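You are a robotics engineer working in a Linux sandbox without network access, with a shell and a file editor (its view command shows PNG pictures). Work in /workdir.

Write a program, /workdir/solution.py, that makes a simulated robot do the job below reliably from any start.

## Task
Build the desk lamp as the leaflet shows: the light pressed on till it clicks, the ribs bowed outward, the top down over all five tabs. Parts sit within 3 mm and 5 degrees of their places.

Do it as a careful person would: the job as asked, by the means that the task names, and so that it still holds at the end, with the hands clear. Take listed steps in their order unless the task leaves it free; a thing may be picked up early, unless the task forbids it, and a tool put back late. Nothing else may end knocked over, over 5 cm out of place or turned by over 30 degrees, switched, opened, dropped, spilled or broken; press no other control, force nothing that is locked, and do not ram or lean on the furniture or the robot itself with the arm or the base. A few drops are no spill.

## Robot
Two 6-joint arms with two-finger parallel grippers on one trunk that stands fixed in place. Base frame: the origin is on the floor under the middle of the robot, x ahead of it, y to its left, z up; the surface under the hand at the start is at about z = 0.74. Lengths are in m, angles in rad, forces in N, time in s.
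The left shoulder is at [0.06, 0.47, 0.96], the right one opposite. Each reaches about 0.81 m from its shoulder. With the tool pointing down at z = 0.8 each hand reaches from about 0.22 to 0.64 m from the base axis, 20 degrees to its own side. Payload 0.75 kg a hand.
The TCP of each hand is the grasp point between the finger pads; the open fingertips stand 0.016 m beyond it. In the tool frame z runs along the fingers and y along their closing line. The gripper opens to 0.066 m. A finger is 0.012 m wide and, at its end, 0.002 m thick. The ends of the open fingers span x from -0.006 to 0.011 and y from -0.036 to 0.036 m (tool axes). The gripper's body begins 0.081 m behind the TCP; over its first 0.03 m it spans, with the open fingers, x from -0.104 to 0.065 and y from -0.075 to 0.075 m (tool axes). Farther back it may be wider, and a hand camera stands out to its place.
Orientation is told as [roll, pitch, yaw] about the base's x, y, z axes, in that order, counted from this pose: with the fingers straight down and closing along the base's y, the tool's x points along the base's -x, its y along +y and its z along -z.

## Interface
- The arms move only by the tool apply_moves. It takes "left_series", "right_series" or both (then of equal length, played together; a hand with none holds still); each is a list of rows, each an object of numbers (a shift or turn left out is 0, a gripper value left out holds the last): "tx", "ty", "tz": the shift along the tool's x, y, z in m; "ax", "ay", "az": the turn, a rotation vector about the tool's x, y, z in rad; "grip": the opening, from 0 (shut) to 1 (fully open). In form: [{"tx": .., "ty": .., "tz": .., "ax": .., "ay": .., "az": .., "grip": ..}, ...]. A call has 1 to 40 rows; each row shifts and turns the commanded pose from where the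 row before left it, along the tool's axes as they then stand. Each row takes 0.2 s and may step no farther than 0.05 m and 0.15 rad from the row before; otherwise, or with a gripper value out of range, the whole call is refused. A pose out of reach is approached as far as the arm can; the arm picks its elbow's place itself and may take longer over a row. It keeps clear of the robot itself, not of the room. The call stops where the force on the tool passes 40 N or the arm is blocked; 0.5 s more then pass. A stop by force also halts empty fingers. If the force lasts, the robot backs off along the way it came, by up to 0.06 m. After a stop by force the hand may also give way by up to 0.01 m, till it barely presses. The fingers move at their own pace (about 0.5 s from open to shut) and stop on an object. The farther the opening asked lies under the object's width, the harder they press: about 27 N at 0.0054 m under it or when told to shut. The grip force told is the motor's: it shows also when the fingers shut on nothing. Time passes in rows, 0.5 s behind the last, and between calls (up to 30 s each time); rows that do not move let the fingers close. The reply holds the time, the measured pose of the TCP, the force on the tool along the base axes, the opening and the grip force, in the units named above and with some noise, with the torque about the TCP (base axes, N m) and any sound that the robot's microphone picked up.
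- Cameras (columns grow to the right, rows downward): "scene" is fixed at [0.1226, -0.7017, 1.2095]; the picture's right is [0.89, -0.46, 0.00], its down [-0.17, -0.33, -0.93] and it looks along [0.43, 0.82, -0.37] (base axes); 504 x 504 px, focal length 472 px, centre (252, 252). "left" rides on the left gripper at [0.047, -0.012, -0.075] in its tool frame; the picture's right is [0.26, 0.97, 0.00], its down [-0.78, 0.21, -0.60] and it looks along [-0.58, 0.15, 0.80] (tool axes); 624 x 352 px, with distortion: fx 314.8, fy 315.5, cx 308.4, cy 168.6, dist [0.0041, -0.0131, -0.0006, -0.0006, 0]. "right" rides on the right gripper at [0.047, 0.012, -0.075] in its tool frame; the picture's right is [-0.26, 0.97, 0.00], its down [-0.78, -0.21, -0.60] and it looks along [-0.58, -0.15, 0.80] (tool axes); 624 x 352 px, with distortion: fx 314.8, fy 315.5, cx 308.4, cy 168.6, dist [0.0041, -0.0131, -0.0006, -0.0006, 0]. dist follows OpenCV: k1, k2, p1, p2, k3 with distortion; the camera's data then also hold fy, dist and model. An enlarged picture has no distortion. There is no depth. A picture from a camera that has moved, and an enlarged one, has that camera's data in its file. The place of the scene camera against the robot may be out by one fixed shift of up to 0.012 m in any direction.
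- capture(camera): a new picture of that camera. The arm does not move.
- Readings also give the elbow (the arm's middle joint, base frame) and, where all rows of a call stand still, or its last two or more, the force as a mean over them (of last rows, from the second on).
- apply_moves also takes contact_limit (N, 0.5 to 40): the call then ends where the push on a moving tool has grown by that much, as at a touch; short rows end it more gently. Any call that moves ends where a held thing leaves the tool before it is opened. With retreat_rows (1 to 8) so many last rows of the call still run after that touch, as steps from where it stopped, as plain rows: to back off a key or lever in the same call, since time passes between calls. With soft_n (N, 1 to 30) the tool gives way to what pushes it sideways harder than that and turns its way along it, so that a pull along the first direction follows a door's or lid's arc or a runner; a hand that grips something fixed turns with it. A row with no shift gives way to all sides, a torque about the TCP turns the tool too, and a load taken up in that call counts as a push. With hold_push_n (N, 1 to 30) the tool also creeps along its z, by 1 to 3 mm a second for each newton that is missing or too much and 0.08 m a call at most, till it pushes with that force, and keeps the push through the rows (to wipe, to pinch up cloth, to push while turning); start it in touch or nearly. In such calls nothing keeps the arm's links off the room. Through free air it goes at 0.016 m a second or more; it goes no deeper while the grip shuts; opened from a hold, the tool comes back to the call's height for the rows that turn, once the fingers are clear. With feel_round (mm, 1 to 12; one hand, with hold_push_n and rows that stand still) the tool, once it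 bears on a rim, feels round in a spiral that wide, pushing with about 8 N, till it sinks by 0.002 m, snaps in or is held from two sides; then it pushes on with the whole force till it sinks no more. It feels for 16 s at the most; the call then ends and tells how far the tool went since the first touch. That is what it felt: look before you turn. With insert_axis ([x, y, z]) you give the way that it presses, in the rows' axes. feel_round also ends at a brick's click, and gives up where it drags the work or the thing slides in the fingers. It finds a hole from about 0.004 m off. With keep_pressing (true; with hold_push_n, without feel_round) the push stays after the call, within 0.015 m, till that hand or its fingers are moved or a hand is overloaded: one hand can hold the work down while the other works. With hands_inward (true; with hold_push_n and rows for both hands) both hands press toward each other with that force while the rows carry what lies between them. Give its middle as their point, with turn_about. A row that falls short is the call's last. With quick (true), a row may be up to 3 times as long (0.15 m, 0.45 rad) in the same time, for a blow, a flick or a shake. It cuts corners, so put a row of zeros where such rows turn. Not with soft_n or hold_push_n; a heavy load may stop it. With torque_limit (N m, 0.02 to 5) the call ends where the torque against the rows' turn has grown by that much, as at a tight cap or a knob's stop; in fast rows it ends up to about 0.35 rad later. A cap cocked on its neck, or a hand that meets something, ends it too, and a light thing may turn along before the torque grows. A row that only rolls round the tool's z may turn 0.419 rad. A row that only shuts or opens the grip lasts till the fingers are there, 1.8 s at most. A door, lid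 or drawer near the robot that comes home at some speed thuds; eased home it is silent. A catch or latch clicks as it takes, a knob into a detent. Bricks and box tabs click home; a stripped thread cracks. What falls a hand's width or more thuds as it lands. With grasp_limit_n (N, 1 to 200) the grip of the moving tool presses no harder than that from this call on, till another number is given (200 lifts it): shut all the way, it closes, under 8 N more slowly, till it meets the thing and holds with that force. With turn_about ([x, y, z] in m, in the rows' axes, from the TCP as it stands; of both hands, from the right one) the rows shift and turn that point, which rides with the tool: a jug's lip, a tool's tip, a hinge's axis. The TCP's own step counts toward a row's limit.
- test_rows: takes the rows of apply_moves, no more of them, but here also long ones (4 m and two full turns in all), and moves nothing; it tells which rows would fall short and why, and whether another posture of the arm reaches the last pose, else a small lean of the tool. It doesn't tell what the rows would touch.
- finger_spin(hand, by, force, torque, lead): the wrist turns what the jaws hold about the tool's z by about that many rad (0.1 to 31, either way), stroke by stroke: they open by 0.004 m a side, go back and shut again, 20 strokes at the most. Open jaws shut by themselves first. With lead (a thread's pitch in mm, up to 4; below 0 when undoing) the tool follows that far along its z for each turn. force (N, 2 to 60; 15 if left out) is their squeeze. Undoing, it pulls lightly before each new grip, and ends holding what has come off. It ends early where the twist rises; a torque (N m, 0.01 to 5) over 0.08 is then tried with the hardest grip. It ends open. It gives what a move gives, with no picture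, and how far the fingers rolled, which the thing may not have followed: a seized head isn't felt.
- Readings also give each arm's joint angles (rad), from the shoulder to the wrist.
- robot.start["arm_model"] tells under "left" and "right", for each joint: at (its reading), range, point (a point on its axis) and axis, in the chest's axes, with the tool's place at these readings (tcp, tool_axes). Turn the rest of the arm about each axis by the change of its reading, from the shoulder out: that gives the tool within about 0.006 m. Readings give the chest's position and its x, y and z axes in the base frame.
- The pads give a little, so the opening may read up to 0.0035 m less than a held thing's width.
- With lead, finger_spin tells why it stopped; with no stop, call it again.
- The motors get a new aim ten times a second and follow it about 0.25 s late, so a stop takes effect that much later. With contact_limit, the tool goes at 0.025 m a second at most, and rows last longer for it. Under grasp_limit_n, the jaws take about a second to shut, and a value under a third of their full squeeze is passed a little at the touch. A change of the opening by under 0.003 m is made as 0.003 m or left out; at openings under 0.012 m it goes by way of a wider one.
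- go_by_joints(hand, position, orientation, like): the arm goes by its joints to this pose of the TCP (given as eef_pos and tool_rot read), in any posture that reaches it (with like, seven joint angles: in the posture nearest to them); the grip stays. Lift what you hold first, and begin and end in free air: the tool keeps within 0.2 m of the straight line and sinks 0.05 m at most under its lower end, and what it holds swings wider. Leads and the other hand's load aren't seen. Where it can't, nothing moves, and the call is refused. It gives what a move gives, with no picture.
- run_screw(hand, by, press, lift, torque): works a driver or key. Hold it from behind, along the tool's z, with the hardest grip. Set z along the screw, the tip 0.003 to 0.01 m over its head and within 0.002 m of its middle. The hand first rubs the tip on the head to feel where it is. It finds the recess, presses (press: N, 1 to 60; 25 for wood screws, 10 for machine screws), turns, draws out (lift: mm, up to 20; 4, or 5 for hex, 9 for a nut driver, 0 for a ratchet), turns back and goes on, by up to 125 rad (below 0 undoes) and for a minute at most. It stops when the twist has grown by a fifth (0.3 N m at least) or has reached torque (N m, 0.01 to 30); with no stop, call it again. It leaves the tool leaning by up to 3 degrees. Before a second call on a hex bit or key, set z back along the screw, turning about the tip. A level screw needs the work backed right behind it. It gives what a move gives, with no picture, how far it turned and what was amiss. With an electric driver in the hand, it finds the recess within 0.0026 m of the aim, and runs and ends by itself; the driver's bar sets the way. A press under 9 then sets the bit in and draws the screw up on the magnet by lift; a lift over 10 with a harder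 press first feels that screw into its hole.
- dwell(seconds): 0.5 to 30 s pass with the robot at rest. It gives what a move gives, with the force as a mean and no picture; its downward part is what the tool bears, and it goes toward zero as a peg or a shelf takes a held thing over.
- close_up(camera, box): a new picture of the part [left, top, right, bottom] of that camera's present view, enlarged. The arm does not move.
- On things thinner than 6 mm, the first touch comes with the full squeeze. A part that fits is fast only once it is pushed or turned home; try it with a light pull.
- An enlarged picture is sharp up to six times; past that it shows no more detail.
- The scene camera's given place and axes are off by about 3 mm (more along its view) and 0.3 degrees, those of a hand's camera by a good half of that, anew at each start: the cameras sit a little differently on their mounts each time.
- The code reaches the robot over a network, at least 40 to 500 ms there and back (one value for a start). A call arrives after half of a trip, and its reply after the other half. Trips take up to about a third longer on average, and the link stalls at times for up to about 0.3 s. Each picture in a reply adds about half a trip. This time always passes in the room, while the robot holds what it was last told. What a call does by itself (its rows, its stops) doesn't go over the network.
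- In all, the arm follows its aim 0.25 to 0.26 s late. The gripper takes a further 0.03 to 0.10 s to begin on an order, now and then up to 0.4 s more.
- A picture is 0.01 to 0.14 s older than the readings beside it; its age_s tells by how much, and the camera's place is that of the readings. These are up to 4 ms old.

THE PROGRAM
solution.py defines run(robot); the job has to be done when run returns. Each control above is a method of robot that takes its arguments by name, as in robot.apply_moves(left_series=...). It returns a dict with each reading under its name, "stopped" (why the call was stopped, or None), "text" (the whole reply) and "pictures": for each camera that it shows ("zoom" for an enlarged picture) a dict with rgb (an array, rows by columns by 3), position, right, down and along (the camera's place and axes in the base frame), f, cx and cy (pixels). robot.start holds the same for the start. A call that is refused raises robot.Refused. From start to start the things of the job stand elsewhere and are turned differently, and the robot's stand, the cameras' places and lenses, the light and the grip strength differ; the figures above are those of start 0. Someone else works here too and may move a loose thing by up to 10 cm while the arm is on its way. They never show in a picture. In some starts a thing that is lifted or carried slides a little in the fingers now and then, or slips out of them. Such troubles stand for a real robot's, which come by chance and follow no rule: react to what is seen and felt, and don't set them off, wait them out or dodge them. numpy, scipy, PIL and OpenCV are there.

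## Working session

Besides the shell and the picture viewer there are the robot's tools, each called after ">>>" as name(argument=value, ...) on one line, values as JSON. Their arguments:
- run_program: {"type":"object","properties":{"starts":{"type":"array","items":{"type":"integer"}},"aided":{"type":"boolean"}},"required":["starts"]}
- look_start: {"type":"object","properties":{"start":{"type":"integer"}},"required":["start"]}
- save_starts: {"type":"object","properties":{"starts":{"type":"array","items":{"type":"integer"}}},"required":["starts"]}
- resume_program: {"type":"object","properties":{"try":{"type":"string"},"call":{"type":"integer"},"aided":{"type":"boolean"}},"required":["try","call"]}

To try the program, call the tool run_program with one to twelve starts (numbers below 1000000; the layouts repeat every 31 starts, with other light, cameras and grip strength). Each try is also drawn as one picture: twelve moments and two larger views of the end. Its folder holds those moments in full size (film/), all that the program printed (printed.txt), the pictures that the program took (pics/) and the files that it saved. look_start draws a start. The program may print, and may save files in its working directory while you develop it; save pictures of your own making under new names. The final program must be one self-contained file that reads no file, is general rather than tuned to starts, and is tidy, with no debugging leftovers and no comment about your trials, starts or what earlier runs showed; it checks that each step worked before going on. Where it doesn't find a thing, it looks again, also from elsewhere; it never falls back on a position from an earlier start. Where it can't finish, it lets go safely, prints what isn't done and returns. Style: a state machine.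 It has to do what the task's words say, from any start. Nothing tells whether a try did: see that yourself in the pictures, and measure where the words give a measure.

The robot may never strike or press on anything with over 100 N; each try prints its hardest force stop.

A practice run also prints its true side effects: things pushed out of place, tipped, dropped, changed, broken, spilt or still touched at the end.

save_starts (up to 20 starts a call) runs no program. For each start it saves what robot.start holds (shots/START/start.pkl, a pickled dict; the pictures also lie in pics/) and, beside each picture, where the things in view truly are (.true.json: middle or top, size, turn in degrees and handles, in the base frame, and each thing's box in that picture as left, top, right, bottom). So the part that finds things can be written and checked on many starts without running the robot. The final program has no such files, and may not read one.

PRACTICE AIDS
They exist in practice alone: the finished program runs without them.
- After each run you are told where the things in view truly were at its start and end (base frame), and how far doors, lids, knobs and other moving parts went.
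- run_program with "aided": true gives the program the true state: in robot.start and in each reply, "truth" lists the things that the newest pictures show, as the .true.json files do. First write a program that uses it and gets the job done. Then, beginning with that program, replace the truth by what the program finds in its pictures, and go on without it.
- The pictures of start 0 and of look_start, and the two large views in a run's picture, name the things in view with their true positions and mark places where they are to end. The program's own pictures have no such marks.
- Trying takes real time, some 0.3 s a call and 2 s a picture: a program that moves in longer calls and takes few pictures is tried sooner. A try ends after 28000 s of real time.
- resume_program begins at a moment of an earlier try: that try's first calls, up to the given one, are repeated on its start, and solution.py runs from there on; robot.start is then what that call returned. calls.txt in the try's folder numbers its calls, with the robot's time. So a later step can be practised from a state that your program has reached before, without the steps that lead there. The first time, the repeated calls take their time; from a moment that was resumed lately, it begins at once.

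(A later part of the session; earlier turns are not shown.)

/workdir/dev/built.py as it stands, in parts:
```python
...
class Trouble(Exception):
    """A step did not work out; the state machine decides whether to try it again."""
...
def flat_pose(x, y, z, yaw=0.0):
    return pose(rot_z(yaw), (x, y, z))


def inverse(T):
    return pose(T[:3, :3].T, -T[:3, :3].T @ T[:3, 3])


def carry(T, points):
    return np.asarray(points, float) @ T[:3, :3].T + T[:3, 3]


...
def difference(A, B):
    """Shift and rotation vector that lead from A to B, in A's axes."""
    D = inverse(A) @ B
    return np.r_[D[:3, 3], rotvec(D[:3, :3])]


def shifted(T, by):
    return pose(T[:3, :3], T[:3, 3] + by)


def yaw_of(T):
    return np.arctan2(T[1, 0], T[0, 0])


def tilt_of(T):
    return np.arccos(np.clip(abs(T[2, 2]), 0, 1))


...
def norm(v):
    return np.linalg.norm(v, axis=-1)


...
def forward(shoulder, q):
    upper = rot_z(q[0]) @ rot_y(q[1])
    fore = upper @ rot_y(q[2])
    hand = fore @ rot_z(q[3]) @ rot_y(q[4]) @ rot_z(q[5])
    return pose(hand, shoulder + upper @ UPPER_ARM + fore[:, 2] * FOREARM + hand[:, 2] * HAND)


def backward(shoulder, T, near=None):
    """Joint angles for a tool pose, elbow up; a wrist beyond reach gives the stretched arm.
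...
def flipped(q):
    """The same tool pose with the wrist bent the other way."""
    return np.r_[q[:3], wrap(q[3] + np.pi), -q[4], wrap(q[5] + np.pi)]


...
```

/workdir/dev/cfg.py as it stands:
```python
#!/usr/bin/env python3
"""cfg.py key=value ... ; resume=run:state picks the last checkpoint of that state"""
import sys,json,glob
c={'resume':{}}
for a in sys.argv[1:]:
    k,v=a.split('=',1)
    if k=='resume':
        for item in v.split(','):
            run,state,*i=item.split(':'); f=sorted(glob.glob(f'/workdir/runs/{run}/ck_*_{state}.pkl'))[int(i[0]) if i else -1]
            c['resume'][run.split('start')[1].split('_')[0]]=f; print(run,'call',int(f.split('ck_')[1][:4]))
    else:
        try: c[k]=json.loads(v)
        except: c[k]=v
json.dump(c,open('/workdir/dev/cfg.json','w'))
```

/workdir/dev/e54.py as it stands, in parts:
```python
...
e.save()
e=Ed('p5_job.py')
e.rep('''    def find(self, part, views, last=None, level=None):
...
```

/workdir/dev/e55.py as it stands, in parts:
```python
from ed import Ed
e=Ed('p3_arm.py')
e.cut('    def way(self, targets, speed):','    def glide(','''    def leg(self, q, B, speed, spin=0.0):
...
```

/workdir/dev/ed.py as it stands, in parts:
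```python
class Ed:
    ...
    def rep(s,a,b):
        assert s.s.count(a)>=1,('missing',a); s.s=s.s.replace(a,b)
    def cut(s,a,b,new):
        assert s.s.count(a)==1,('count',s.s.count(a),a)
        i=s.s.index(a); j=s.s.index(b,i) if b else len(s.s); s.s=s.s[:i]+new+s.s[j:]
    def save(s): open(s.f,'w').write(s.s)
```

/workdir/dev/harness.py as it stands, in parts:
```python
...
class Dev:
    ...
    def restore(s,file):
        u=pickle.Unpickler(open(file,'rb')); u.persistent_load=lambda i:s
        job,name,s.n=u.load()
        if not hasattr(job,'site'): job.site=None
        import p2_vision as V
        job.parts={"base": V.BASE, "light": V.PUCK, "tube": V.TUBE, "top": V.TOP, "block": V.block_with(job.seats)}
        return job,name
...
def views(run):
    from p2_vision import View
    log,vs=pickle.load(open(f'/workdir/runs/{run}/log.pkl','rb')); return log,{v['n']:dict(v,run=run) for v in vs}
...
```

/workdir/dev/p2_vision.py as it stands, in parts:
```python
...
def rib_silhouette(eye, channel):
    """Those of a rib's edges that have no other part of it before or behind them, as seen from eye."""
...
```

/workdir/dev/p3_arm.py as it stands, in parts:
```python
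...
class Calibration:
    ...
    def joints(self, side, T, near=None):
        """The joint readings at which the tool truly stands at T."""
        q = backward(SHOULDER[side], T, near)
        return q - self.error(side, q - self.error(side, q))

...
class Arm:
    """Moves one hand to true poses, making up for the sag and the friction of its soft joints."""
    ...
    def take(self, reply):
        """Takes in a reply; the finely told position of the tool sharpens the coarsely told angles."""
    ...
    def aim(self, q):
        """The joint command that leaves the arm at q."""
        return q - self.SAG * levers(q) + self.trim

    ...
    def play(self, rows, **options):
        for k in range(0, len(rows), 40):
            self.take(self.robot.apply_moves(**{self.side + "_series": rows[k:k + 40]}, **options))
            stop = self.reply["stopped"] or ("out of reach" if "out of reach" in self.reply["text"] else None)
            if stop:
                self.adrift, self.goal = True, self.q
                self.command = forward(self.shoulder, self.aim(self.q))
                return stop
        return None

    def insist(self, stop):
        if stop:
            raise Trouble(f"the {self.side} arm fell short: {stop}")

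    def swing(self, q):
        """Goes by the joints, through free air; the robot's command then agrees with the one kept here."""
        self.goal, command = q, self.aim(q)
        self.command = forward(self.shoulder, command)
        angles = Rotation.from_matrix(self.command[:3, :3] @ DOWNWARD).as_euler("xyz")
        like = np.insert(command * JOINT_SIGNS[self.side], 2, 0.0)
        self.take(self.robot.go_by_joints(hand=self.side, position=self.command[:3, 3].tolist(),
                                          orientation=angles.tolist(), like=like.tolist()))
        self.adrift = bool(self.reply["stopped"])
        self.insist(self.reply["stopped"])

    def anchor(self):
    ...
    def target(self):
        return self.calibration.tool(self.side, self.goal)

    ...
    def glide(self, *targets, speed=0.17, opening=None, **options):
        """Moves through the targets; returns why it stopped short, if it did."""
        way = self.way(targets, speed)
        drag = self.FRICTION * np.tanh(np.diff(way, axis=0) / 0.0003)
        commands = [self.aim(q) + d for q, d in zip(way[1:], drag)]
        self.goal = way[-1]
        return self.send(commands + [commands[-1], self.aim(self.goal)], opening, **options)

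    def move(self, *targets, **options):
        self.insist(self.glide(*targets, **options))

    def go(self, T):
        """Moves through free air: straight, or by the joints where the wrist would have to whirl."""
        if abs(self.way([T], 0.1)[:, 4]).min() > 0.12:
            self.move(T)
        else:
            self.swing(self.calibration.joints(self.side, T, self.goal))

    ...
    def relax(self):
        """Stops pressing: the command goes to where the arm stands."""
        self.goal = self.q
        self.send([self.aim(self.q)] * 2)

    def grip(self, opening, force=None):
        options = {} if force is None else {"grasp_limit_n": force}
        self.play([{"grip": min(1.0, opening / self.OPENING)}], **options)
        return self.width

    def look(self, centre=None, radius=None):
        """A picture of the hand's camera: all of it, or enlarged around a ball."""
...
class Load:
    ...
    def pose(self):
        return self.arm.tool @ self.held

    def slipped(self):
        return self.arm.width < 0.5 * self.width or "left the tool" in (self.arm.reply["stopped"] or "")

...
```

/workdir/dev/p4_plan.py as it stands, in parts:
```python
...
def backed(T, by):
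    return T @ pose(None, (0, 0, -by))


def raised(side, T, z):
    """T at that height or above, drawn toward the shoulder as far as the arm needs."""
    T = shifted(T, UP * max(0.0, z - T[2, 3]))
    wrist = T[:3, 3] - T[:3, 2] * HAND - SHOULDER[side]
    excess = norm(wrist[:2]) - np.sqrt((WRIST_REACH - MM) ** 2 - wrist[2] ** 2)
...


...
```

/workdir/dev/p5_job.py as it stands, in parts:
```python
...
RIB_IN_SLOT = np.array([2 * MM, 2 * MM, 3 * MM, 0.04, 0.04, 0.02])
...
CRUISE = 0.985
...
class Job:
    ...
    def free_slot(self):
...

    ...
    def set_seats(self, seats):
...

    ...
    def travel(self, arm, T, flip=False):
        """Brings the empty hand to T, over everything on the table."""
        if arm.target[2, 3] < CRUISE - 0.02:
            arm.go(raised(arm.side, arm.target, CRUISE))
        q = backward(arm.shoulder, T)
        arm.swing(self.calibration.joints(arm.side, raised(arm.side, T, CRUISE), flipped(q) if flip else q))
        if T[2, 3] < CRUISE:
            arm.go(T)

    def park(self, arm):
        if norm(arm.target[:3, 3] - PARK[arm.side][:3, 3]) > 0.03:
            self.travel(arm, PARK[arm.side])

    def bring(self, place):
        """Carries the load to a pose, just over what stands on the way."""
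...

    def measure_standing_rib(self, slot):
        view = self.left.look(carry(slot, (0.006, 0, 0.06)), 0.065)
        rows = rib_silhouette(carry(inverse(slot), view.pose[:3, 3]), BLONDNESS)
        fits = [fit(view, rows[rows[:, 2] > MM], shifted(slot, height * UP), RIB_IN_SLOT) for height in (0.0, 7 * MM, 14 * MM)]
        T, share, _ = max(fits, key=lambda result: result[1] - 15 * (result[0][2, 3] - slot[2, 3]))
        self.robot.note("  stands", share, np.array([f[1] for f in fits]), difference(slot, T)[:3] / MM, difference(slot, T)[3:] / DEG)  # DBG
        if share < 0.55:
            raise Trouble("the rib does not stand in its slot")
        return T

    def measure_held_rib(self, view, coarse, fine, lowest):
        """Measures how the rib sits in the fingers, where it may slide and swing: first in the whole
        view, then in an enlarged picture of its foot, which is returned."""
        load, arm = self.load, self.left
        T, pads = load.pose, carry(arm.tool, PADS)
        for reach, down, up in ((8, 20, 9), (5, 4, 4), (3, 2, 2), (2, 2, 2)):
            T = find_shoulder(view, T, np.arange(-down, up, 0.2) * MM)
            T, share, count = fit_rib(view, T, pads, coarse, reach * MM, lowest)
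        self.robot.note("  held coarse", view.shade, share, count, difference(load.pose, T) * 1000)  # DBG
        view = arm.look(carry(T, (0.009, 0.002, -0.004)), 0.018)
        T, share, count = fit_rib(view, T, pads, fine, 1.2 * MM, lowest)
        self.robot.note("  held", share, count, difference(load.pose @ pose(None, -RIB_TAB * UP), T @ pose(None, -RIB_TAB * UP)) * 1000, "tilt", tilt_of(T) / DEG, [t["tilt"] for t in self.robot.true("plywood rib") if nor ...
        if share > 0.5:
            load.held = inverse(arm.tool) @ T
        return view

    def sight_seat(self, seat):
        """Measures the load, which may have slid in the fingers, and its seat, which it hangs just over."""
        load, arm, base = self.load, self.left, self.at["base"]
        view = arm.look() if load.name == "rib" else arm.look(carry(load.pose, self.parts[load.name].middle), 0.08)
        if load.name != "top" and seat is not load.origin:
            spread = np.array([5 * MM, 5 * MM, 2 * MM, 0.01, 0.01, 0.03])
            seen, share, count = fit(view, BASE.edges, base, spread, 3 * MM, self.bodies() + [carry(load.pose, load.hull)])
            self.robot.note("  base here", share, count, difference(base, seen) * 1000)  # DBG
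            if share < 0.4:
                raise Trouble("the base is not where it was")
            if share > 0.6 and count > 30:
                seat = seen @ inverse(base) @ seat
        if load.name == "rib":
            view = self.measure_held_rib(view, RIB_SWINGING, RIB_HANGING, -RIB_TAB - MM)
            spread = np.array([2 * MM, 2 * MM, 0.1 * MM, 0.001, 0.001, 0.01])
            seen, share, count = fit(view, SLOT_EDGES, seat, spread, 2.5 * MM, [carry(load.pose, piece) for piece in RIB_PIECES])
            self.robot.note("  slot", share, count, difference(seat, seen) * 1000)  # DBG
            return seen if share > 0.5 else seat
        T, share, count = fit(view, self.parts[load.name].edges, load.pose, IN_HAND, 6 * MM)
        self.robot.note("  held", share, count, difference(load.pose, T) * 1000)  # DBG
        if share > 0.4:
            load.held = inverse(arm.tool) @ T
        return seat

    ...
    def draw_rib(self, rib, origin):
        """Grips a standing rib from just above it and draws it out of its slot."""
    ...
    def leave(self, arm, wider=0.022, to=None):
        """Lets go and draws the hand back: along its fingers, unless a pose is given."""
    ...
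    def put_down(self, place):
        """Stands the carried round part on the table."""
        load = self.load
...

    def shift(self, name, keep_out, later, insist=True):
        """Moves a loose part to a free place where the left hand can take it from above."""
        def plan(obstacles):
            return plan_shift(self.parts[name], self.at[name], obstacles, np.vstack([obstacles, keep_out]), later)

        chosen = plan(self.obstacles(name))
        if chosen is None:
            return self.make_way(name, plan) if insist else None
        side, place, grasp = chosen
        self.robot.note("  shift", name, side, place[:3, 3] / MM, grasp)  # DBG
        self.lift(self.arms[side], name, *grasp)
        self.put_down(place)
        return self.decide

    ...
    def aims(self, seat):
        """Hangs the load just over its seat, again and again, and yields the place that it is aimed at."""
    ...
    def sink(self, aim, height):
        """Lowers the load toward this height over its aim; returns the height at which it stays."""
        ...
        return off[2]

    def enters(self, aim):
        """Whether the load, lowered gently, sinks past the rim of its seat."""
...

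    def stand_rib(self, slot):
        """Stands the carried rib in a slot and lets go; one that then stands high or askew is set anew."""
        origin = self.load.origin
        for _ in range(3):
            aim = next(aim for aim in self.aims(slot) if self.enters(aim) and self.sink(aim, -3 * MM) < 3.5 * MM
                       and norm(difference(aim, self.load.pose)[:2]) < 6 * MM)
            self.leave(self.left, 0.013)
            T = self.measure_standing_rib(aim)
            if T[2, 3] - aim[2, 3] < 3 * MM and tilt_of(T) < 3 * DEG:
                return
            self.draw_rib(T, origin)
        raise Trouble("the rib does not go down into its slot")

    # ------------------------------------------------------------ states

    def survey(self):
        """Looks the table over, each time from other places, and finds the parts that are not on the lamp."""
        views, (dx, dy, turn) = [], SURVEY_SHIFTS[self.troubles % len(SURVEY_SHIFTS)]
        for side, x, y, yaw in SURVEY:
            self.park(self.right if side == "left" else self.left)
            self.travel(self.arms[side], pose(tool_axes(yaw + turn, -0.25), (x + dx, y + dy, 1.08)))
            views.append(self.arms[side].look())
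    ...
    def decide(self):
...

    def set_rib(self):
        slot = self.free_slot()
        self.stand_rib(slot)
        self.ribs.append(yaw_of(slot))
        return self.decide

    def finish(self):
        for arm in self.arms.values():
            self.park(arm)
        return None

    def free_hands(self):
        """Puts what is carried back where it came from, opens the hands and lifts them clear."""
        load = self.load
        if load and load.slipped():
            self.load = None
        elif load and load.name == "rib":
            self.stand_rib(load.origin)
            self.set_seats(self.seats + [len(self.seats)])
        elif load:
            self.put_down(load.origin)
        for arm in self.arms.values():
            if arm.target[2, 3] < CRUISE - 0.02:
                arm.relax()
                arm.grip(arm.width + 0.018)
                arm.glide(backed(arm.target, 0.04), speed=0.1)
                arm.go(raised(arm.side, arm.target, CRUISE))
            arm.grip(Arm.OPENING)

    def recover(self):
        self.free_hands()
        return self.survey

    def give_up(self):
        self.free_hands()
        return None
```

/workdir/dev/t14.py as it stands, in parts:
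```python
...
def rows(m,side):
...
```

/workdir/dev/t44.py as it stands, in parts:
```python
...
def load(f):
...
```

View /workdir/runs/053_start78/film.png

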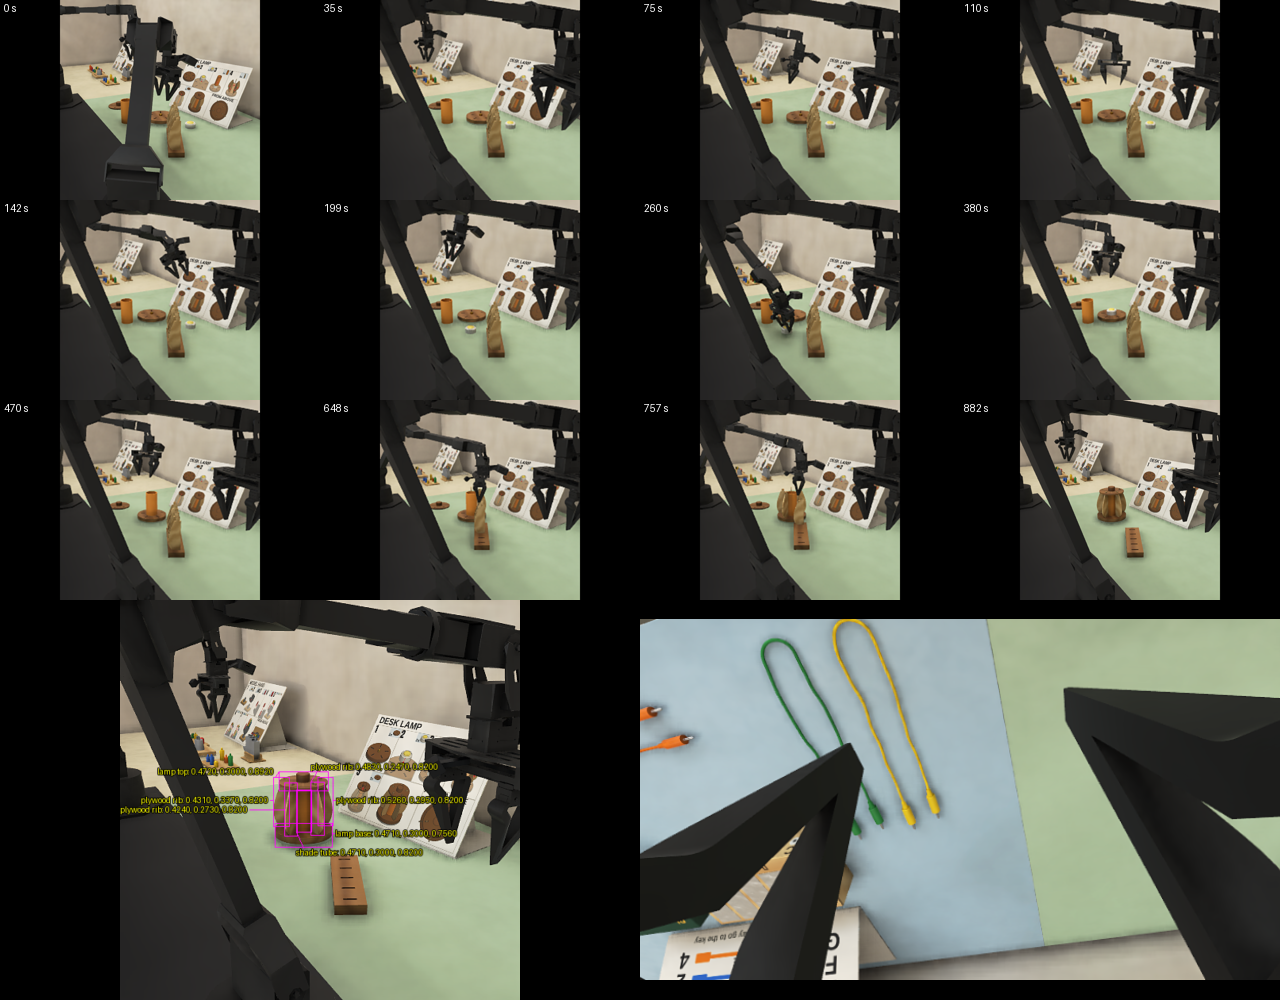

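```bash
cd /workdir/runs; sed -n 112,124p 053_start78/notes.txt | cut -c1-200; for s in 105 106 80; do echo == $s; grep -n "TROUBLE" -B8 -A22 053_start$s/notes.txt | cut -c1-170 | grep -v "settle\|sight" ; done
```

```text
232|358   spotted top 1.000 [397.0 557.0 746.0]
232|358   spotted tube 0.864 [370.6 336.3 768.0]
235|381   tube True (0.9236111111111112, 133)
235|381 == decide real 543
235|381 == take_part real 544
239|384   measure tube 0.672 [0.92 0.94] 135 d [1.0 -0.0 2.0] tilt 0.407
243|391    settle left [-0.39 -0.36 0.09] [-0.04 0.01 0.02] trim [0.0 0.1 -2.2 0.0 0.0 0.0]
244|391   measure tube 0.500 [0.94 0.91] 110 d [-0.5 -0.1 1.7] tilt 0.113
245|394   at grasp [-0.28 0.02 0.73] [-0.05 0.20 -0.06]
246|395   gripped tube 55.0 11.6
247|395   measure tube 0.562 [0.87 0.94] 106 d [0.4 0.0 1.7] tilt 0.288
247|395   in hand tube [2.8 0.1 103.5]
247|395 == set_round real 565
== 105
67-136|252   measure tube 0.484 [0.95 0.98] 120 d [0.6 0.4 2.4] tilt 0.270
68-137|254   at grasp [-0.60 -0.53 -1.41] [-0.23 -0.02 0.17]
69-138|256   gripped tube 55.4 9.7
70-139|256   measure tube 0.516 [0.94 0.93] 112 d [-0.6 0.4 2.6] tilt 0.280
71-139|256   in hand tube [4.6 0.5 104.6]
72-139|256 == set_round real 330
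73-139|256   bring at 0.906
74-140|260   >> stopped in row 5 (left hand): the held thing left the tool; the commanded pose is now the measured one | 
75:140|260 !! TROUBLE set_round the left arm fell short: stopped in row 5 (left hand): the held thing left the tool; the commanded pose is now the measured one
76-140|260 == recover real 333
77-146|269 == survey real 340
78-160|286   spotted base 0.857 [446.0 299.0 765.0]
81-166|295   spotted block 0.738 [485.0 -47.9 760.0]
82-166|295   spotted top 1.000 [672.0 474.0 746.0]
83-166|295   spotted tube 0.853 [592.4 208.4 768.0]
84-170|324   tube True (0.8958333333333334, 129)
85-170|324 == decide real 425
86-170|324 == take_part real 425
87-174|328   measure tube 0.703 [0.98 0.92] 141 d [1.3 0.1 2.2] tilt 0.115
89-179|337   measure tube 0.516 [0.93 0.98] 117 d [2.3 0.2 1.8] tilt 0.368
90-180|340   at grasp [-0.8 -1.7 -2.4] [0.00 -0.16 0.06]
91-181|342   gripped tube 54.8 9.4
92-182|342   measure tube 0.516 [0.94 0.93] 113 d [-0.0 -0.8 1.7] tilt 0.300
93-182|342   in hand tube [4.4 0.7 106.4]
94-182|342 == set_round real 446
95-182|342   bring at 0.906
96-185|348   base here 0.945 52 [0.8 0.5 -0.0 -1.5 0.6 -2.1]
97-185|348   held 0.901 109 [-0.1 0.0 -0.1 2.8 -4.2 -4.0]
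== 106
72-147|303   measure tube 0.406 [0.99 0.99] 79 d [-1.9 0.1 2.5] tilt 0.308
73-148|306   at grasp [-1.44 -1.07 -1.35] [0.11 -0.26 -0.06]
74-149|308   gripped tube 55.4 9.8
75-150|308   measure tube 0.516 [0.93 0.95] 87 d [-1.3 -0.5 2.1] tilt 0.365
76-150|308   in hand tube [31.0 0.0 102.2]
77-150|308   bring at 0.888
78-151|313   >> stopped in row 6 (left hand): the held thing left the tool; the commanded pose is now the measured one | 
79:151|313 !! TROUBLE take_part the left arm fell short: stopped in row 6 (left hand): the held thing left the tool; the commanded pose is now the measured one
80-151|313 == recover real 392
81-157|323 == survey real 400
82-171|344   spotted base 0.893 [462.0 256.0 765.0]
85-177|354   spotted block 0.841 [459.3 -169.0 760.0]
86-177|354   spotted top 1.000 [474.6 425.3 746.0]
87-177|354   spotted tube 0.853 [670.6 298.2 768.0]
88-181|382   tube True (0.9791666666666666, 141)
89-181|382 == decide real 494
90-181|382 == take_part real 494
91-181|382   shift tube left [480.0 125.0 740.0] (0, 0.3)
92-185|386   measure tube 0.859 [0.97 0.96] 139 d [1.9 0.4 2.7] tilt 0.378
94-191|399   measure tube 0.422 [0.94 0.93] 79 d [-1.1 -0.4 2.0] tilt 0.177
95-192|402   at grasp [-2.0 -0.2 -1.0] [-0.11 -0.22 0.07]
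96-193|404   gripped tube 54.6 9.6
97-194|404   measure tube 0.531 [0.89 0.95] 88 d [-0.1 -0.4 1.9] tilt 0.154
98-194|404   in hand tube [29.6 -0.5 102.8]
99-194|404   bring at 0.888
100-200|419 == decide real 543
101-200|419 == take_part real 543
== 80
40-89|153   measure base 1.000 [0.87 0.90] 190 d [-0.47 -0.04 -0.14] tilt 0.282
42-95|164   measure base 0.339 [0.82] 116 d [-0.82 1.13 0.53] tilt 0.317
43-96|166   at grasp [0.8 0.9 -1.6] [-0.06 0.33 0.17]
44-97|167   gripped base 15.5 33.0
45-98|167   measure base 0.286 [0.69] 100 d [0.49 -0.13 0.48] tilt 0.242
46-98|167   in hand base [5.7 0.3 20.3]
47-99|174   >> stopped in row 28 (left hand): the held thing left the tool; the commanded pose is now the measured one | 
48:99|174 !! TROUBLE place_base the left arm fell short: stopped in row 28 (left hand): the held thing left the tool; the commanded pose is now the measured one
49-99|174 == recover real 250
50-105|183 == survey real 257
51-119|198   spotted base 0.911 [463.7 239.7 765.0]
54-125|206   spotted block 0.865 [581.3 -274.0 760.0]
55-125|206   spotted light 1.000 [382.6 125.1 740.0]
56-125|206   spotted top 1.000 [558.0 424.0 746.0]
57-125|206   spotted tube 0.703 [352.4 251.8 740.0]
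58-129|226   tube True (0.9652777777777778, 139)
59-129|226 == decide real 325
60-129|226 == place_base real 325
61-129|226   shift tube left [330.0 225.0 740.0] (0, 0.0)
62-134|231   measure tube 0.734 [0.94 0.94] 136 d [1.2 0.0 1.7] tilt 0.368
65-140|241   measure tube 0.484 [0.95 0.99] 112 d [-0.4 0.7 1.7] tilt 0.284
66-141|243   at grasp [0.52 -0.54 1.00] [-0.07 0.31 0.04]
67-142|245   gripped tube 55.0 10.1
68-143|245   measure tube 0.547 [0.85 0.87] 102 d [0.0 -0.3 1.6] tilt 0.307
69-143|245   in hand tube [2.6 0.2 103.2]
70-143|245   bring at 0.886
```

```bash
cd /workdir/runs; for d in $(grep -l "left the tool\|slipped out" */notes.txt | xargs -n1 dirname); do n=$(grep -n "TROUBLE.*\(left the tool\|slipped out\)" $d/notes.txt | head -3); echo "$n" | while read l; do ln=${l%%:*}; [ -z "$ln" ] && continue; g=$(head -$ln $d/notes.txt | grep "gripped\|before \[" | awk '{print $2=="gripped"?$3:"rib"}' | tr '\n' ' '); echo "$d | $g| $(echo $l | cut -c1-110)"; done; done; echo; ls -d 04[5-9]_* 05*_* | wc -l
```

```text
040_start7 | top light base | 60:115|208 !! TROUBLE place_base the left arm was stopped: stopped in row 27 (left hand): the held thing left 
048_start51 | top base | 56:118|189 !! TROUBLE place_base the left arm fell short: stopped in row 23 (left hand): the held thing left t
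049_start37 | base light tube | 83:166|269 !! TROUBLE set_round the left arm fell short: stopped in row 5 (left hand): the held thing left the
049_start40 | tube base | 36:77|132 !! TROUBLE place_base the left arm fell short: stopped in row 12 (left hand): the held thing left th
049_start61 | light tube | 70:138|214 !! TROUBLE set_round the left arm fell short: stopped in row 9 (left hand): the held thing left the
053_start105 | light base light tube | 75:140|260 !! TROUBLE set_round the left arm fell short: stopped in row 5 (left hand): the held thing left the
053_start106 | light base light tube | 79:151|313 !! TROUBLE take_part the left arm fell short: stopped in row 6 (left hand): the held thing left the
053_start78 | base light light light tube | 105:206|329 !! TROUBLE set_round the left arm fell short: stopped in row 5 (left hand): the held thing left th
053_start80 | light top base | 48:99|174 !! TROUBLE place_base the left arm fell short: stopped in row 28 (left hand): the held thing left th

44
```

```bash
cd /workdir/runs; grep -H "REFUSED" */notes.txt | cut -c1-160; echo; grep -h "posture" 04[5-9]*/notes.txt 05*/notes.txt | awk '{print $3,$4}' | sort | uniq -c; echo; grep -H "TROUBLE" 04[5-9]*/notes.txt 05*/notes.txt | cut -d' ' -f4- | cut -c1-70 | sort | uniq -c | sort -rn; sed -n 147,175p 053_start78/notes.txt | cut -c1-150
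```

```text
041_start16/notes.txt:182|284 REFUSED go_by_joints it found no way there; nothing moved
053_start78/notes.txt:269|426 REFUSED go_by_joints it found no way there; nothing moved

     22 0.000 0.000
      2 0.670 True
     47 0.800 False
      9 0.900 -0.900
     12 0.900 0.000
      9 0.900 0.900
     12 0.930 False
     16 0.930 True

      6 take_part the tube is not where it was
      6 recover the left arm fell short: out of reach
      3 take_part the light is not where it was
      3 take_part the fingers missed the tube
      3 set_round the left arm fell short: stopped in row 5 (left hand): the h
      2 place_base the base is not where it was
      1 take_rib the rib is not where it was
      1 take_part the top is not where it was
      1 take_part the left arm fell short: stopped in row 6 (left hand): the h
      1 set_round the left arm fell short: stopped in row 9 (left hand): the h
      1 right_tube the left arm fell short: out of reach
      1 press_light the base is not where it was
      1 place_base the top is not where it was
      1 place_base the light is not where it was
      1 place_base the left arm fell short: stopped in row 28 (left hand): the
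      1 place_base the left arm fell short: stopped in row 23 (left hand): the
      1 place_base the left arm fell short: stopped in row 12 (left hand): the
      1 give_up the left arm fell short: out of reach
      1 fetch_block it found no way there; nothing moved
290|449 == fetch_block real 666
295|473   measure block 0.718 [0.63 0.63] 294 d [-4.7 -0.8 2.0] tilt 0.249
295|473   posture 0.930 True
298|480   measure block 0.519 [0.71 0.73] 66 d [2.6 -2.9 3.5] tilt 0.437
299|482    creep right [2.1 -2.1 0.5]
300|482   measure block 0.574 [0.79 0.79] 85 d [0.1 -0.3 3.5] tilt 0.508
301|485    creep right [-0.94 0.81 1.21]
302|485   measure block 0.549 [0.71 0.70] 71 d [-0.3 0.2 3.8] tilt 0.460
303|487    creep right [-2.0 0.3 -1.2]
304|489    creep right [1.8 0.4 -0.3]
305|491    creep right [-1.8 -0.8 0.5]
307|495   slid block [-4.2 0.4 -0.9] [0.20 -0.03 -0.44] 59.8
312|500   measure block 0.525 [0.74 0.79] 69 d [-0.7 0.6 2.7] tilt 0.273
312|500 == decide real 713
312|500 == take_rib real 713
316|509   measure block 0.716 [0.68 0.67] 311 d [1.5 4.1 1.3] tilt 0.321
320|516    settle left [-0.2 -1.5 -3.0] [0.17 -0.28 0.12] trim [0.00 -0.14 0.24 0.00 0.00 0.00]
321|516   rib 0.663 55 [-0.86 0.63 -1.15] [-0.14 0.21 0.21]
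324|522    settle left [0.87 0.98 1.21] [-0.24 0.35 0.08] trim [0.00 -1.37 0.52 0.00 0.00 0.00]
325|524    settle left [0.6 0.6 2.8] [-0.08 0.10 -0.00] trim [0.0 -2.2 -2.6 0.0 0.0 0.0]
326|525   before [1.7 1.0 2.8 -3.8 8.3 -0.3]
327|525   held coarse 1.794 0.919 102 [2.1 0.2 1.2 6.2 -0.1 2.2]
328|525   held 0.981 103 [2.0 0.2 1.2 4.3 -0.1 3.4] tilt 0.114 []
329|529 == set_rib real 746
329|529   bring at 0.994
332|540   base here 0.986 70 [-0.2 -0.8 0.3 -1.7 -3.3 0.3]
332|540   held coarse 3.1 0.620 106 [0.07 -0.05 -0.39 -0.36 -1.02 -0.05]
333|540   held 0.793 119 [-0.1 -0.3 -0.4 -5.4 1.7 -3.4] tilt 0.263 []
333|540   slot 0.989 86 [0.64 0.08 0.02 -0.00 0.10 0.42]
```

```bash
cd /workdir/dev; cat > t50.py <<'E'
import pickle,numpy as np
from p5_job import *
np.set_printoptions(precision=2,suppress=True,linewidth=150)
log,vs=pickle.load(open('/workdir/runs/053_start78/log.pkl','rb'))
for n,name,k,r,tag in log:
    if 263<=n<=300 and name=='go_by_joints': print(n,tag,k['hand'],np.array(k['position']),np.array(k['like']),'->',np.array(r['right_joint angles']),r['time_s'])
    elif n in (268,295,296): print(n,name,np.array(r['right_joint angles']),r['right_eef_pos'])
E
python3 t50.py; sed -n 265,272p /workdir/runs/053_start78/calls.txt | cut -c1-400
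```

```text
265 fetch_block left [0.33 0.52 1.04] [-0.19 -0.28  0.    1.95  0.01  1.48 -0.12] -> [ 0.11 -0.33  0.    2.02 -0.07  1.46  0.07] 424.1
266 fetch_block right [ 0.34 -0.06  1.04] [ 1.    0.47  0.    0.97 -0.06  1.67  0.06] -> [ 1.    0.47  0.    0.99 -0.06  1.67  0.06] 426.0
265 424.1 s go_by_joints
266 426.0 s go_by_joints
267 426.1 s capture
268 426.4 s close_up
269 428.7 s apply_moves
270 429.5 s apply_moves
271 431.1 s go_by_joints
272 431.2 s captureTraceback (most recent call last):
  File "/workdir/dev/t50.py", line 7, in <module>
    elif n in (268,295,296): print(n,name,np.array(r['right_joint angles']),r['right_eef_pos'])
                                                   ~^^^^^^^^^^^^^^^^^^^^^^
KeyError: 'right_joint angles'
```

```bash
cd /workdir/dev; cat > t50.py <<'E'
import pickle,numpy as np
from p5_job import *
np.set_printoptions(precision=2,suppress=True,linewidth=150)
log,vs=pickle.load(open('/workdir/runs/053_start78/log.pkl','rb'))
for n,name,k,r,tag in log:
    if 263<=n<=300 and name=='go_by_joints': print(n,tag,k['hand'],np.array(k['position']),np.array(k['like']),'->',np.array(r['right_joint angles']),r['time_s'])
E
python3 t50.py; grep -B6 -A3 REFUSED /workdir/runs/041_start16/notes.txt | cut -c1-150
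```

```text
265 fetch_block left [0.33 0.52 1.04] [-0.19 -0.28  0.    1.95  0.01  1.48 -0.12] -> [ 0.11 -0.33  0.    2.02 -0.07  1.46  0.07] 424.1
266 fetch_block right [ 0.34 -0.06  1.04] [ 1.    0.47  0.    0.97 -0.06  1.67  0.06] -> [ 1.    0.47  0.    0.99 -0.06  1.67  0.06] 426.0
272 survey right [ 0.3  -0.33  1.08] [ 0.5  -0.15  0.    1.68  0.05  1.82  0.47] -> [ 0.5  -0.13  0.    1.68  0.05  1.81  0.46] 431.1
274 survey right [ 0.28 -0.18  1.08] [0.85 0.13 0.   1.35 0.12 1.81 0.84] -> [0.85 0.13 0.   1.37 0.12 1.81 0.83] 432.6
276 survey right [ 0.32 -0.45  1.03] [ 0.11 -0.34  0.    2.01 -0.06  1.46  0.07] -> [ 0.12 -0.33  0.    2.01 -0.06  1.46  0.08] 434.5
277 survey left [0.28 0.12 1.09] [0.94 0.33 0.   1.04 0.16 1.98 0.7 ] -> [ 0.12 -0.33  0.    2.01 -0.06  1.46  0.08] 436.5
279 survey left [0.26 0.15 1.09] [0.9  0.14 0.   1.32 0.22 1.83 1.06] -> [ 0.12 -0.33  0.    2.01 -0.06  1.46  0.08] 437.9
281 survey left [0.27 0.35 1.09] [ 0.43 -0.25  0.    1.77  0.12  1.85  0.52] -> [ 0.12 -0.33  0.    2.02 -0.06  1.46  0.08] 439.5
283 survey left [0.3  0.55 1.09] [-0.27 -0.2   0.    1.73 -0.06  1.87 -0.21] -> [ 0.12 -0.33  0.    2.02 -0.06  1.46  0.08] 441.3
285 survey left [0.44 0.29 1.  ] [0.42 0.42 0.   1.22 0.02 1.8  0.11] -> [ 0.12 -0.33  0.    2.02 -0.06  1.46  0.08] 443.5
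288 survey left [0.42 0.26 0.99] [0.5  0.25 0.   1.46 0.09 1.49 0.97] -> [ 0.12 -0.33  0.    2.02 -0.06  1.46  0.08] 447.6
292 fetch_block left [0.33 0.52 1.04] [-0.19 -0.28  0.    1.95  0.01  1.48 -0.12] -> [ 0.11 -0.33  0.    2.02 -0.07  1.46  0.08] 471.2
293 fetch_block right [ 0.34 -0.06  1.04] [ 1.    0.47  0.    0.97 -0.06  1.68  0.06] -> [ 1.    0.48  0.    0.99 -0.06  1.67  0.06] 473.1
296 fetch_block right [ 0.36 -0.1   0.99] [ 0.77 -0.    0.    2.1  -2.05 -0.31  1.78] -> [ 0.78  0.02  0.    2.1  -2.06 -0.31  1.77] 477.6
172|270    creep right [2.7 -1.3 -0.7]
173|272    creep right [-1.11 0.35 0.09]
175|276   slid block [-3.4 1.5 -1.2] [0.41 0.04 -0.46] 59.6
180|281   measure block 0.665 [0.80 0.77] 99 d [-0.5 0.4 3.7] tilt 0.158
180|281 == decide real 417
180|281 == take_rib real 417
182|284 REFUSED go_by_joints it found no way there; nothing moved
182|284 !! TROUBLE take_rib it found no way there; nothing moved
182|284 == recover real 420
184|286 == survey real 421
```

```bash
cd /workdir/dev; cat ed.py; cat > e60.py <<'E'
from ed import Ed
e=Ed('p3_arm.py')
e.rep('''        self.goal, command = q, self.aim(q)
        self.command = forward(self.shoulder, command)
        angles = Rotation.from_matrix(self.command[:3, :3] @ DOWNWARD).as_euler("xyz")
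        like = np.insert(command * JOINT_SIGNS[self.side], 2, 0.0)
        self.take(self.robot.go_by_joints(hand=self.side, position=self.command[:3, 3].tolist(),
                                          orientation=angles.tolist(), like=like.tolist()))
        self.adrift = bool(self.reply["stopped"])
        self.insist(self.reply["stopped"])
''','''        command = forward(self.shoulder, self.aim(q))
        angles = Rotation.from_matrix(command[:3, :3] @ DOWNWARD).as_euler("xyz")
        like = np.insert(self.aim(q) * JOINT_SIGNS[self.side], 2, 0.0)
        self.take(self.robot.go_by_joints(hand=self.side, position=command[:3, 3].tolist(),
                                          orientation=angles.tolist(), like=like.tolist()))
        self.goal, self.command, self.adrift = q, command, False
        self.insist(self.halted())
''')
e.rep('''            self.take(self.robot.apply_moves(**{self.side + "_series": rows[k:k + 40]}, **options))
            stop = self.reply["stopped"] or ("out of reach" if "out of reach" in self.reply["text"] else None)
            if stop:
                self.adrift, self.goal = True, self.q
                self.command = forward(self.shoulder, self.aim(self.q))
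                return stop
        return None
''','''            self.take(self.robot.apply_moves(**{self.side + "_series": rows[k:k + 40]}, **options))
            stop = self.halted()
            if stop:
                return stop
        return None

    def halted(self):
        """Why the last call stopped short, if it did; the arm then goes on from where it stands."""
        stop = self.reply["stopped"] or ("out of reach" if "out of reach" in self.reply["text"] else None)
        if stop:
            self.adrift, self.goal = True, self.q
            self.command = forward(self.shoulder, self.aim(self.q))
        return stop
''')
e.save()
e=Ed('p5_job.py')
e.rep('''        q = backward(arm.shoulder, T)
        arm.swing(self.calibration.joints(arm.side, raised(arm.side, T, CRUISE), flipped(q) if flip else q))
        if T[2, 3] < CRUISE:
''','''        q = backward(arm.shoulder, T)
        q = self.calibration.joints(arm.side, raised(arm.side, T, CRUISE), flipped(q) if flip else q)
        try:
            arm.swing(q)
        except self.robot.Refused:
            halfway = (arm.goal + q) / 2
            arm.swing(backward(arm.shoulder, raised(arm.side, forward(arm.shoulder, halfway), CRUISE + 0.03), halfway))
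            arm.swing(q)
        if T[2, 3] < CRUISE:
''')
e.rep('''    def free_hands(self):
        """Puts what is carried back where it came from, opens the hands and lifts them clear."""
        load = self.load
        if load and load.slipped():
            self.load = None
        elif load and load.name == "rib":
            self.stand_rib(load.origin)
            self.set_seats(self.seats + [len(self.seats)])
        elif load:
            self.put_down(load.origin)
        for arm in self.arms.values():
            if arm.target[2, 3] < CRUISE - 0.02:
                arm.relax()
                arm.grip(arm.width + 0.018)
                arm.glide(backed(arm.target, 0.04), speed=0.1)
                arm.go(raised(arm.side, arm.target, CRUISE))
            arm.grip(Arm.OPENING)

    def recover(self):
        self.free_hands()
        return self.survey

    def give_up(self):
        self.free_hands()
        return None
''','''    def recover(self):
        self.put_back()
        self.clear_hands()
        return self.survey

    def give_up(self):
        """Lets go safely: what cannot be put back is lowered till it rests on something."""
        try:
            self.put_back()
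        except (Trouble, self.robot.Refused):
            if self.load:
                arm, height = self.load.arm, carry(self.load.pose, self.load.hull)[:, 2].min() - TABLE
                arm.glide(shifted(arm.target, -height * UP), speed=0.025, contact_limit=10)
                self.leave(arm)
        self.clear_hands()
        return None
''')
e.rep('''    def shift(self, name, keep_out, later, insist=True):
''','''    def put_back(self):
        """Puts what is carried back where it came from."""
        load = self.load
        if load and load.slipped():
            self.load = None
        elif load and load.name == "rib":
            self.stand_rib(load.origin)
            self.set_seats(self.seats + [len(self.seats)])
        elif load:
            self.put_down(load.origin)

    def clear_hands(self):
        for arm in self.arms.values():
            if arm.target[2, 3] < CRUISE - 0.02:
                arm.relax()
                arm.grip(arm.width + 0.018)
                arm.glide(backed(arm.target, 0.04), speed=0.1)
                arm.go(raised(arm.side, arm.target, CRUISE))
            arm.grip(Arm.OPENING)

    def shift(self, name, keep_out, later, insist=True):
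''')
e.save()
E
python3 e60.py; grep -h "out of reach" /workdir/runs/04[5-9]*/notes.txt /workdir/runs/05*/notes.txt | cut -c1-330 | head -5; python3 - <<'E'
import pickle,glob
n=0
for f in glob.glob('/workdir/runs/053*/log.pkl'):
    log,vs=pickle.load(open(f,'rb'))
    for k,name,a,r,tag in log:
        if name=='go_by_joints':
            n+=1
            if 'out of reach' in r['text']: print(f,k,r['text'][:300])
print(n); print([r['text'] for k,name,a,r,tag in log if name=='go_by_joints'][0])
E
```

```text
class Ed:
    def __init__(s,f): s.f=f; s.s=open(f).read()
    def rep(s,a,b):
        assert s.s.count(a)>=1,('missing',a); s.s=s.s.replace(a,b)
    def cut(s,a,b,new):
        assert s.s.count(a)==1,('count',s.s.count(a),a)
        i=s.s.index(a); j=s.s.index(b,i) if b else len(s.s); s.s=s.s[:i]+new+s.s[j:]
    def save(s): open(s.f,'w').write(s.s)
182|286   >> None | left hand out of reach, approached as far as the arm can: row 20 (row 20: joint 2 at its end (1 is at the shoulder); short by 0.003 m and 0.105 rad) / the left forearm leant on something, up to 34 N / hardest press of base, trunk or arm so far: 34 N
182|286 !! TROUBLE right_tube the left arm fell short: out of reach
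184|289   >> None | left hand out of reach, approached as far as the arm can: row 9 (row 9: joint 4 at its end (1 is at the shoulder); short by 0.002 m and 0.105 rad) / the left forearm leant on something, up to 6 N / hardest press of base, trunk or arm so far: 35 N
184|289 !! TROUBLE recover the left arm fell short: out of reach
186|292   >> None | left hand out of reach, approached as far as the arm can: row 4 (row 4: joint 4 at its end (1 is at the shoulder); short by 0.007 m and 0.07 rad) / hardest press of base, trunk or arm so far: 35 N
784
time_s: 2.0
left_eef_pos: [0.3328, 0.5188, 1.0302]
left_tool_rot: [0.0, 0.0, 0.0]
left_wrist_force: [0.6, 0.4, 0.3]
left_moment: [0.03, 0.02, 0.03]
left_grip_width: 0.066
left_gripper_force: 0.1
left_joint angles: [-0.176, -0.264, 0.0, 1.953, 0.0, 1.454, -0.178]
left_elbow: [0.0399, 0.466, 1.2649]
right_eef_pos: [0.3396, -0.0986, 1.0035]
right_tool_rot: [-0.021, 0.01, 0.005]
right_wrist_force: [0.5, 0.3, -0.2]
right_moment: [-0.01, 0.04, 0.0]
right_grip_width: 0.066
right_gripper_force: 0.1
right_joint angles: [0.929, 0.391, 0.0, 1.218, -0.003, 1.555, 0.922]
right_elbow: [0.162, -0.334, 1.2149]
chest position: [-0.0, 0.0001, 0.9601]
chest axes: [[1.0, 0.0001, 0.0], [-0.0001, 1.0, 0.0], [0.0, 0.0, 1.0]]
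```

```bash
cd /workdir/dev; cat > x60.py <<'E'
from p5_job import *
def experiment(job):
    note=job.robot.note
    note('## recover with rib in hand')
    job.recover(); job.survey()
    s=job.decide(); note('##',s.__name__); s=s()
    real=job.measure_standing_rib; n=[0]
    def fake(slot):
        n[0]+=1; T=real(slot)
        return shifted(T,3.5*MM*UP) if n[0]==1 else T
    job.measure_standing_rib=fake
    note('##',s.__name__); s=s(); s=s(); note('##',s.__name__); s=s()
    def bad(): raise Trouble('x')
    job.put_back=bad
    job.bring(shifted(job.load.pose,(0.0,0.0,0.0)) @ flat_pose(0.08,0,0))
    note('## give up'); job.give_up(); note('## end')
E
./cfg.py resume=053_start79:set_rib:1 x=x60
```

```text
053_start79 call 243
```

>>> resume_program(try="053_start79", call=243)

```text
start 79: the program ran to its end; ended at 452 s after 21 calls; force stops 0; side effects: none; picture: runs/054_start79/film.png
truly, at the start (base frame, m): lamp base middle [0.421, 0.152, 0.756], turned 76.0 degrees; shade tube middle [0.396, 0.01, 0.795], turned -89.0 degrees; plywood rib middle [0.57, -0.165, 0.816], turned 166.0 degrees; plywood rib middle [0.559, -0.209, 0.816], turned 166.0 degrees; plywood rib middle [0.547, -0.254, 0.816], turned 166.0 degrees; plywood rib middle [0.536, -0.299, 0.816], turned 166.0 degrees; plywood rib middle [0.525, -0.343, 0.816], turned 166.0 degrees; lamp top middle [0.571, 0.415, 0.753], turned 66.0 degrees; puck light middle [0.593, 0.084, 0.753], turned -98.0 degrees
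truly, at the end (base frame, m): lamp base middle [0.425, 0.269, 0.756], turned 82.0 degrees; shade tube middle [0.425, 0.269, 0.82], turned -138.0 degrees; plywood rib middle [0.367, 0.159, 0.816], turned 165.0 degrees; plywood rib middle [0.355, 0.115, 0.816], turned 165.0 degrees; plywood rib middle [0.343, 0.07, 0.816], turned 165.0 degrees; plywood rib middle [0.331, 0.026, 0.816], turned 166.0 degrees; plywood rib middle [0.48, 0.261, 0.82], turned -8.0 degrees; lamp top middle [0.571, 0.415, 0.753], turned 66.0 degrees; slotted block middle [0.35, 0.069, 0.75], turned -105.0 degrees
CRASH Trouble('the rib does not stand in its slot')
```

```bash
cd /workdir/dev; cat /workdir/runs/054_start79/notes.txt | cut -c1-170 | head -40; cat > e61.py <<'E'
from ed import Ed
e=Ed('p5_job.py')
e.cut('    def stand_rib(self, slot):','    # ------------------------------------------------------------ states','''    def stand_rib(self, slot):
        """Stands the carried rib in a slot and lets go; returns where the slot was found to be."""
        for aim in self.aims(slot):
            if self.enters(aim) and self.sink(aim, -3 * MM) < 3.5 * MM and norm(difference(aim, self.load.pose)[:2]) < 6 * MM:
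                self.leave(self.left, 0.013)
                return aim

''')
e.cut('    def set_rib(self):','    def finish(self):','''    def set_rib(self):
        """Stands the rib in the next slot; one that then stands high or askew is drawn out and set anew."""
        slot, origin = self.free_slot(), self.load.origin
        for _ in range(3):
            aim = self.stand_rib(slot)
            T = self.measure_standing_rib(aim)
            if T[2, 3] - aim[2, 3] < 3 * MM and tilt_of(T) < 3 * DEG:
                self.ribs.append(yaw_of(slot))
                return self.decide
            self.draw_rib(T, origin)
        raise Trouble("the rib does not go down into its slot")

''')
e.cut('    def measure_standing_rib(self, slot):','    def measure_held_rib','''    def measure_standing_rib(self, slot):
        """Measures a rib that the hand has just left in the base, if need be from farther back."""
        for _ in range(2):
            view = self.left.look(carry(slot, (0.006, 0, 0.06)), 0.065)
            rows = rib_silhouette(carry(inverse(slot), view.pose[:3, 3]), BLONDNESS)
            fits = [fit(view, rows[rows[:, 2] > MM], shifted(slot, height * UP), RIB_IN_SLOT) for height in (0.0, 7 * MM, 14 * MM)]
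            T, share, _ = max(fits, key=lambda result: result[1] - 15 * (result[0][2, 3] - slot[2, 3]))
            self.robot.note("  stands", share, np.array([f[1] for f in fits]), difference(slot, T)[:3] / MM, difference(slot, T)[3:] / DEG)  # DBG
            if share > 0.5:
                return T
            self.left.move(backed(self.left.target, 0.025), speed=0.09)
        raise Trouble("the rib does not stand in its slot")

''')
e.save()
E
python3 e61.py; cat > t51.py <<'E'
# negative samples: the standing check where no rib stands
import glob,harness,re
from p5_job import *
out=[]
for d in sorted(glob.glob('/workdir/runs/053_start*'))[:6]:
    run=d.split('/')[-1]; log,vs=harness.views(run)
    ns=[int(l.split('|')[0]) for l in open(d+'/notes.txt') if ' stands ' in l]
    cks=sorted(glob.glob(d+'/ck_*_set_rib.pkl'))
    for n,ck in zip(ns,cks):
        class D: pass
        dev=harness.Dev.__new__(harness.Dev); job,_=harness.Dev.restore(dev,ck)
        slot=job.free_slot(); view=harness.view(vs[n])
        r=[]
        for s in (slot,slot@flat_pose(0,0.018,0),slot@flat_pose(0,-0.018,0)):
            rows=rib_silhouette(carry(inverse(s),view.pose[:3,3]),BLONDNESS)
            fits=[fit(view,rows[rows[:,2]>MM],shifted(s,h*UP),RIB_IN_SLOT) for h in (0,7*MM,14*MM)]
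            r.append(max(fits,key=lambda x:x[1]-15*(x[0][2,3]-s[2,3]))[1])
        out.append(r)
out=np.array(out); print(np.round(out.min(0),2),np.round(out.max(0),2),np.round(np.sort(out[:,1:].ravel())[-8:],2))
E
python3 t51.py
```

```text
243|417 resumed (np.float64(0.005132655926503658), '/workdir/runs/053_start79/ck_0243_set_rib.pkl') /workdir/runs/054_start79
243|417 ## recover with rib in hand
243|417   bring at 0.996
246|423   held coarse 3.4 0.800 128 [0.1 -0.1 0.2 -1.0 -2.4 0.1]
247|423   held 0.920 138 [0.1 -0.4 0.2 -7.8 -1.3 -4.8] tilt 0.307 []
247|423   slot 0.943 66 [0.6 -0.0 -0.0 -0.0 -0.0 -4.5]
249|428    settle left [0.55 0.07 0.47] [-0.10 0.02 -0.07] trim [0.0 -2.7 0.8 0.0 0.0 0.0]
250|431   sink 10.5 [-0.3 0.6 15.8] [0.18 0.20 0.10] [-0.60 1.30 -0.20]
253|434   held coarse 2.7 0.873 138 [0.1 -0.1 -0.2 -0.8 -2.0 0.2]
254|434   held 0.932 138 [0.07 -0.07 -0.21 -0.87 -1.47 -0.72] tilt 0.424 []
254|434   slot 0.507 73 [1.0 -0.5 0.0 -0.0 0.0 -3.6]
256|440    settle left [0.34 -0.78 -0.15] [-0.05 0.00 0.06] trim [0.0 -3.4 2.3 0.0 0.0 0.0]
257|442   sink 10.5 [0.5 -0.0 11.5] [-0.03 -0.09 -0.07] [-1.10 1.00 -1.00]
258|444   sink 6.5 [1.1 -0.7 6.5] [-0.28 -0.22 -0.09] [1.7 -0.7 -0.3]
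259|446   sink -3.0 [0.09 0.53 -0.16] [0.13 0.05 -0.07] [0.6 -1.2 2.2]
264|452   stands 0.455 [0.45 0.44 0.41] [-0.38 -1.45 -1.48] [-0.10 0.97 -0.14]
Traceback (most recent call last):
  File "/workdir/dev/harness.py", line 62, in main
    import importlib; importlib.import_module(cfg['x']).experiment(job)
                      ~~~~~~~~~~~~~~~~~~~~~~~~~~~~~~~~~~~~~~~~~~~~^^^^^
  File "/workdir/dev/x60.py", line 5, in experiment
    job.recover(); job.survey()
    ~~~~~~~~~~~^^
  File "/workdir/dev/p5_job.py", line 747, in recover
    self.put_back()
    ~~~~~~~~~~~~~^^
  File "/workdir/dev/p5_job.py", line 424, in put_back
    self.stand_rib(load.origin)
    ~~~~~~~~~~~~~~^^^^^^^^^^^^^
  File "/workdir/dev/p5_job.py", line 547, in stand_rib
    T = self.measure_standing_rib(aim)
  File "/workdir/dev/p5_job.py", line 311, in measure_standing_rib
    raise Trouble("the rib does not stand in its slot")
p1_core.Trouble: the rib does not stand in its slot
[0.74 0.   0.  ] [0.98 0.03 0.16] [0.02 0.03 0.03 0.03 0.05 0.1  0.15 0.16]
```

```bash
cd /workdir/dev; python3 - <<'E'
from ed import Ed
e=Ed('p5_job.py')
e.rep('''            if share > 0.5:
                return T
            self.left.move(backed''','''            if share > 0.4:
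                return T
            self.left.move(backed''')
e.save()
E
```

```text
(no output)
```

>>> resume_program(try="053_start79", call=243)

```text
start 79: the program ran to its end; ended at 593 s after 102 calls; force stops 0; side effects: none; picture: runs/055_start79/film.png
truly, at the start (base frame, m): lamp base middle [0.421, 0.152, 0.756], turned 76.0 degrees; shade tube middle [0.396, 0.01, 0.795], turned -89.0 degrees; plywood rib middle [0.57, -0.165, 0.816], turned 166.0 degrees; plywood rib middle [0.559, -0.209, 0.816], turned 166.0 degrees; plywood rib middle [0.547, -0.254, 0.816], turned 166.0 degrees; plywood rib middle [0.536, -0.299, 0.816], turned 166.0 degrees; plywood rib middle [0.525, -0.343, 0.816], turned 166.0 degrees; lamp top middle [0.571, 0.415, 0.753], turned 66.0 degrees; puck light middle [0.593, 0.084, 0.753], turned -98.0 degrees
truly, at the end (base frame, m): lamp base middle [0.425, 0.269, 0.756], turned 82.0 degrees; shade tube middle [0.425, 0.269, 0.82], turned -138.0 degrees; plywood rib middle [0.366, 0.163, 0.816], turned 165.0 degrees; plywood rib middle [0.354, 0.118, 0.816], turned 165.0 degrees; plywood rib middle [0.245, 0.022, 0.742], turned 165.0 degrees; plywood rib middle [0.449, 0.318, 0.82], turned 64.0 degrees; plywood rib middle [0.48, 0.261, 0.82], turned -8.0 degrees; lamp top middle [0.571, 0.415, 0.753], turned 66.0 degrees; slotted block middle [0.348, 0.072, 0.75], turned -105.0 degrees
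```

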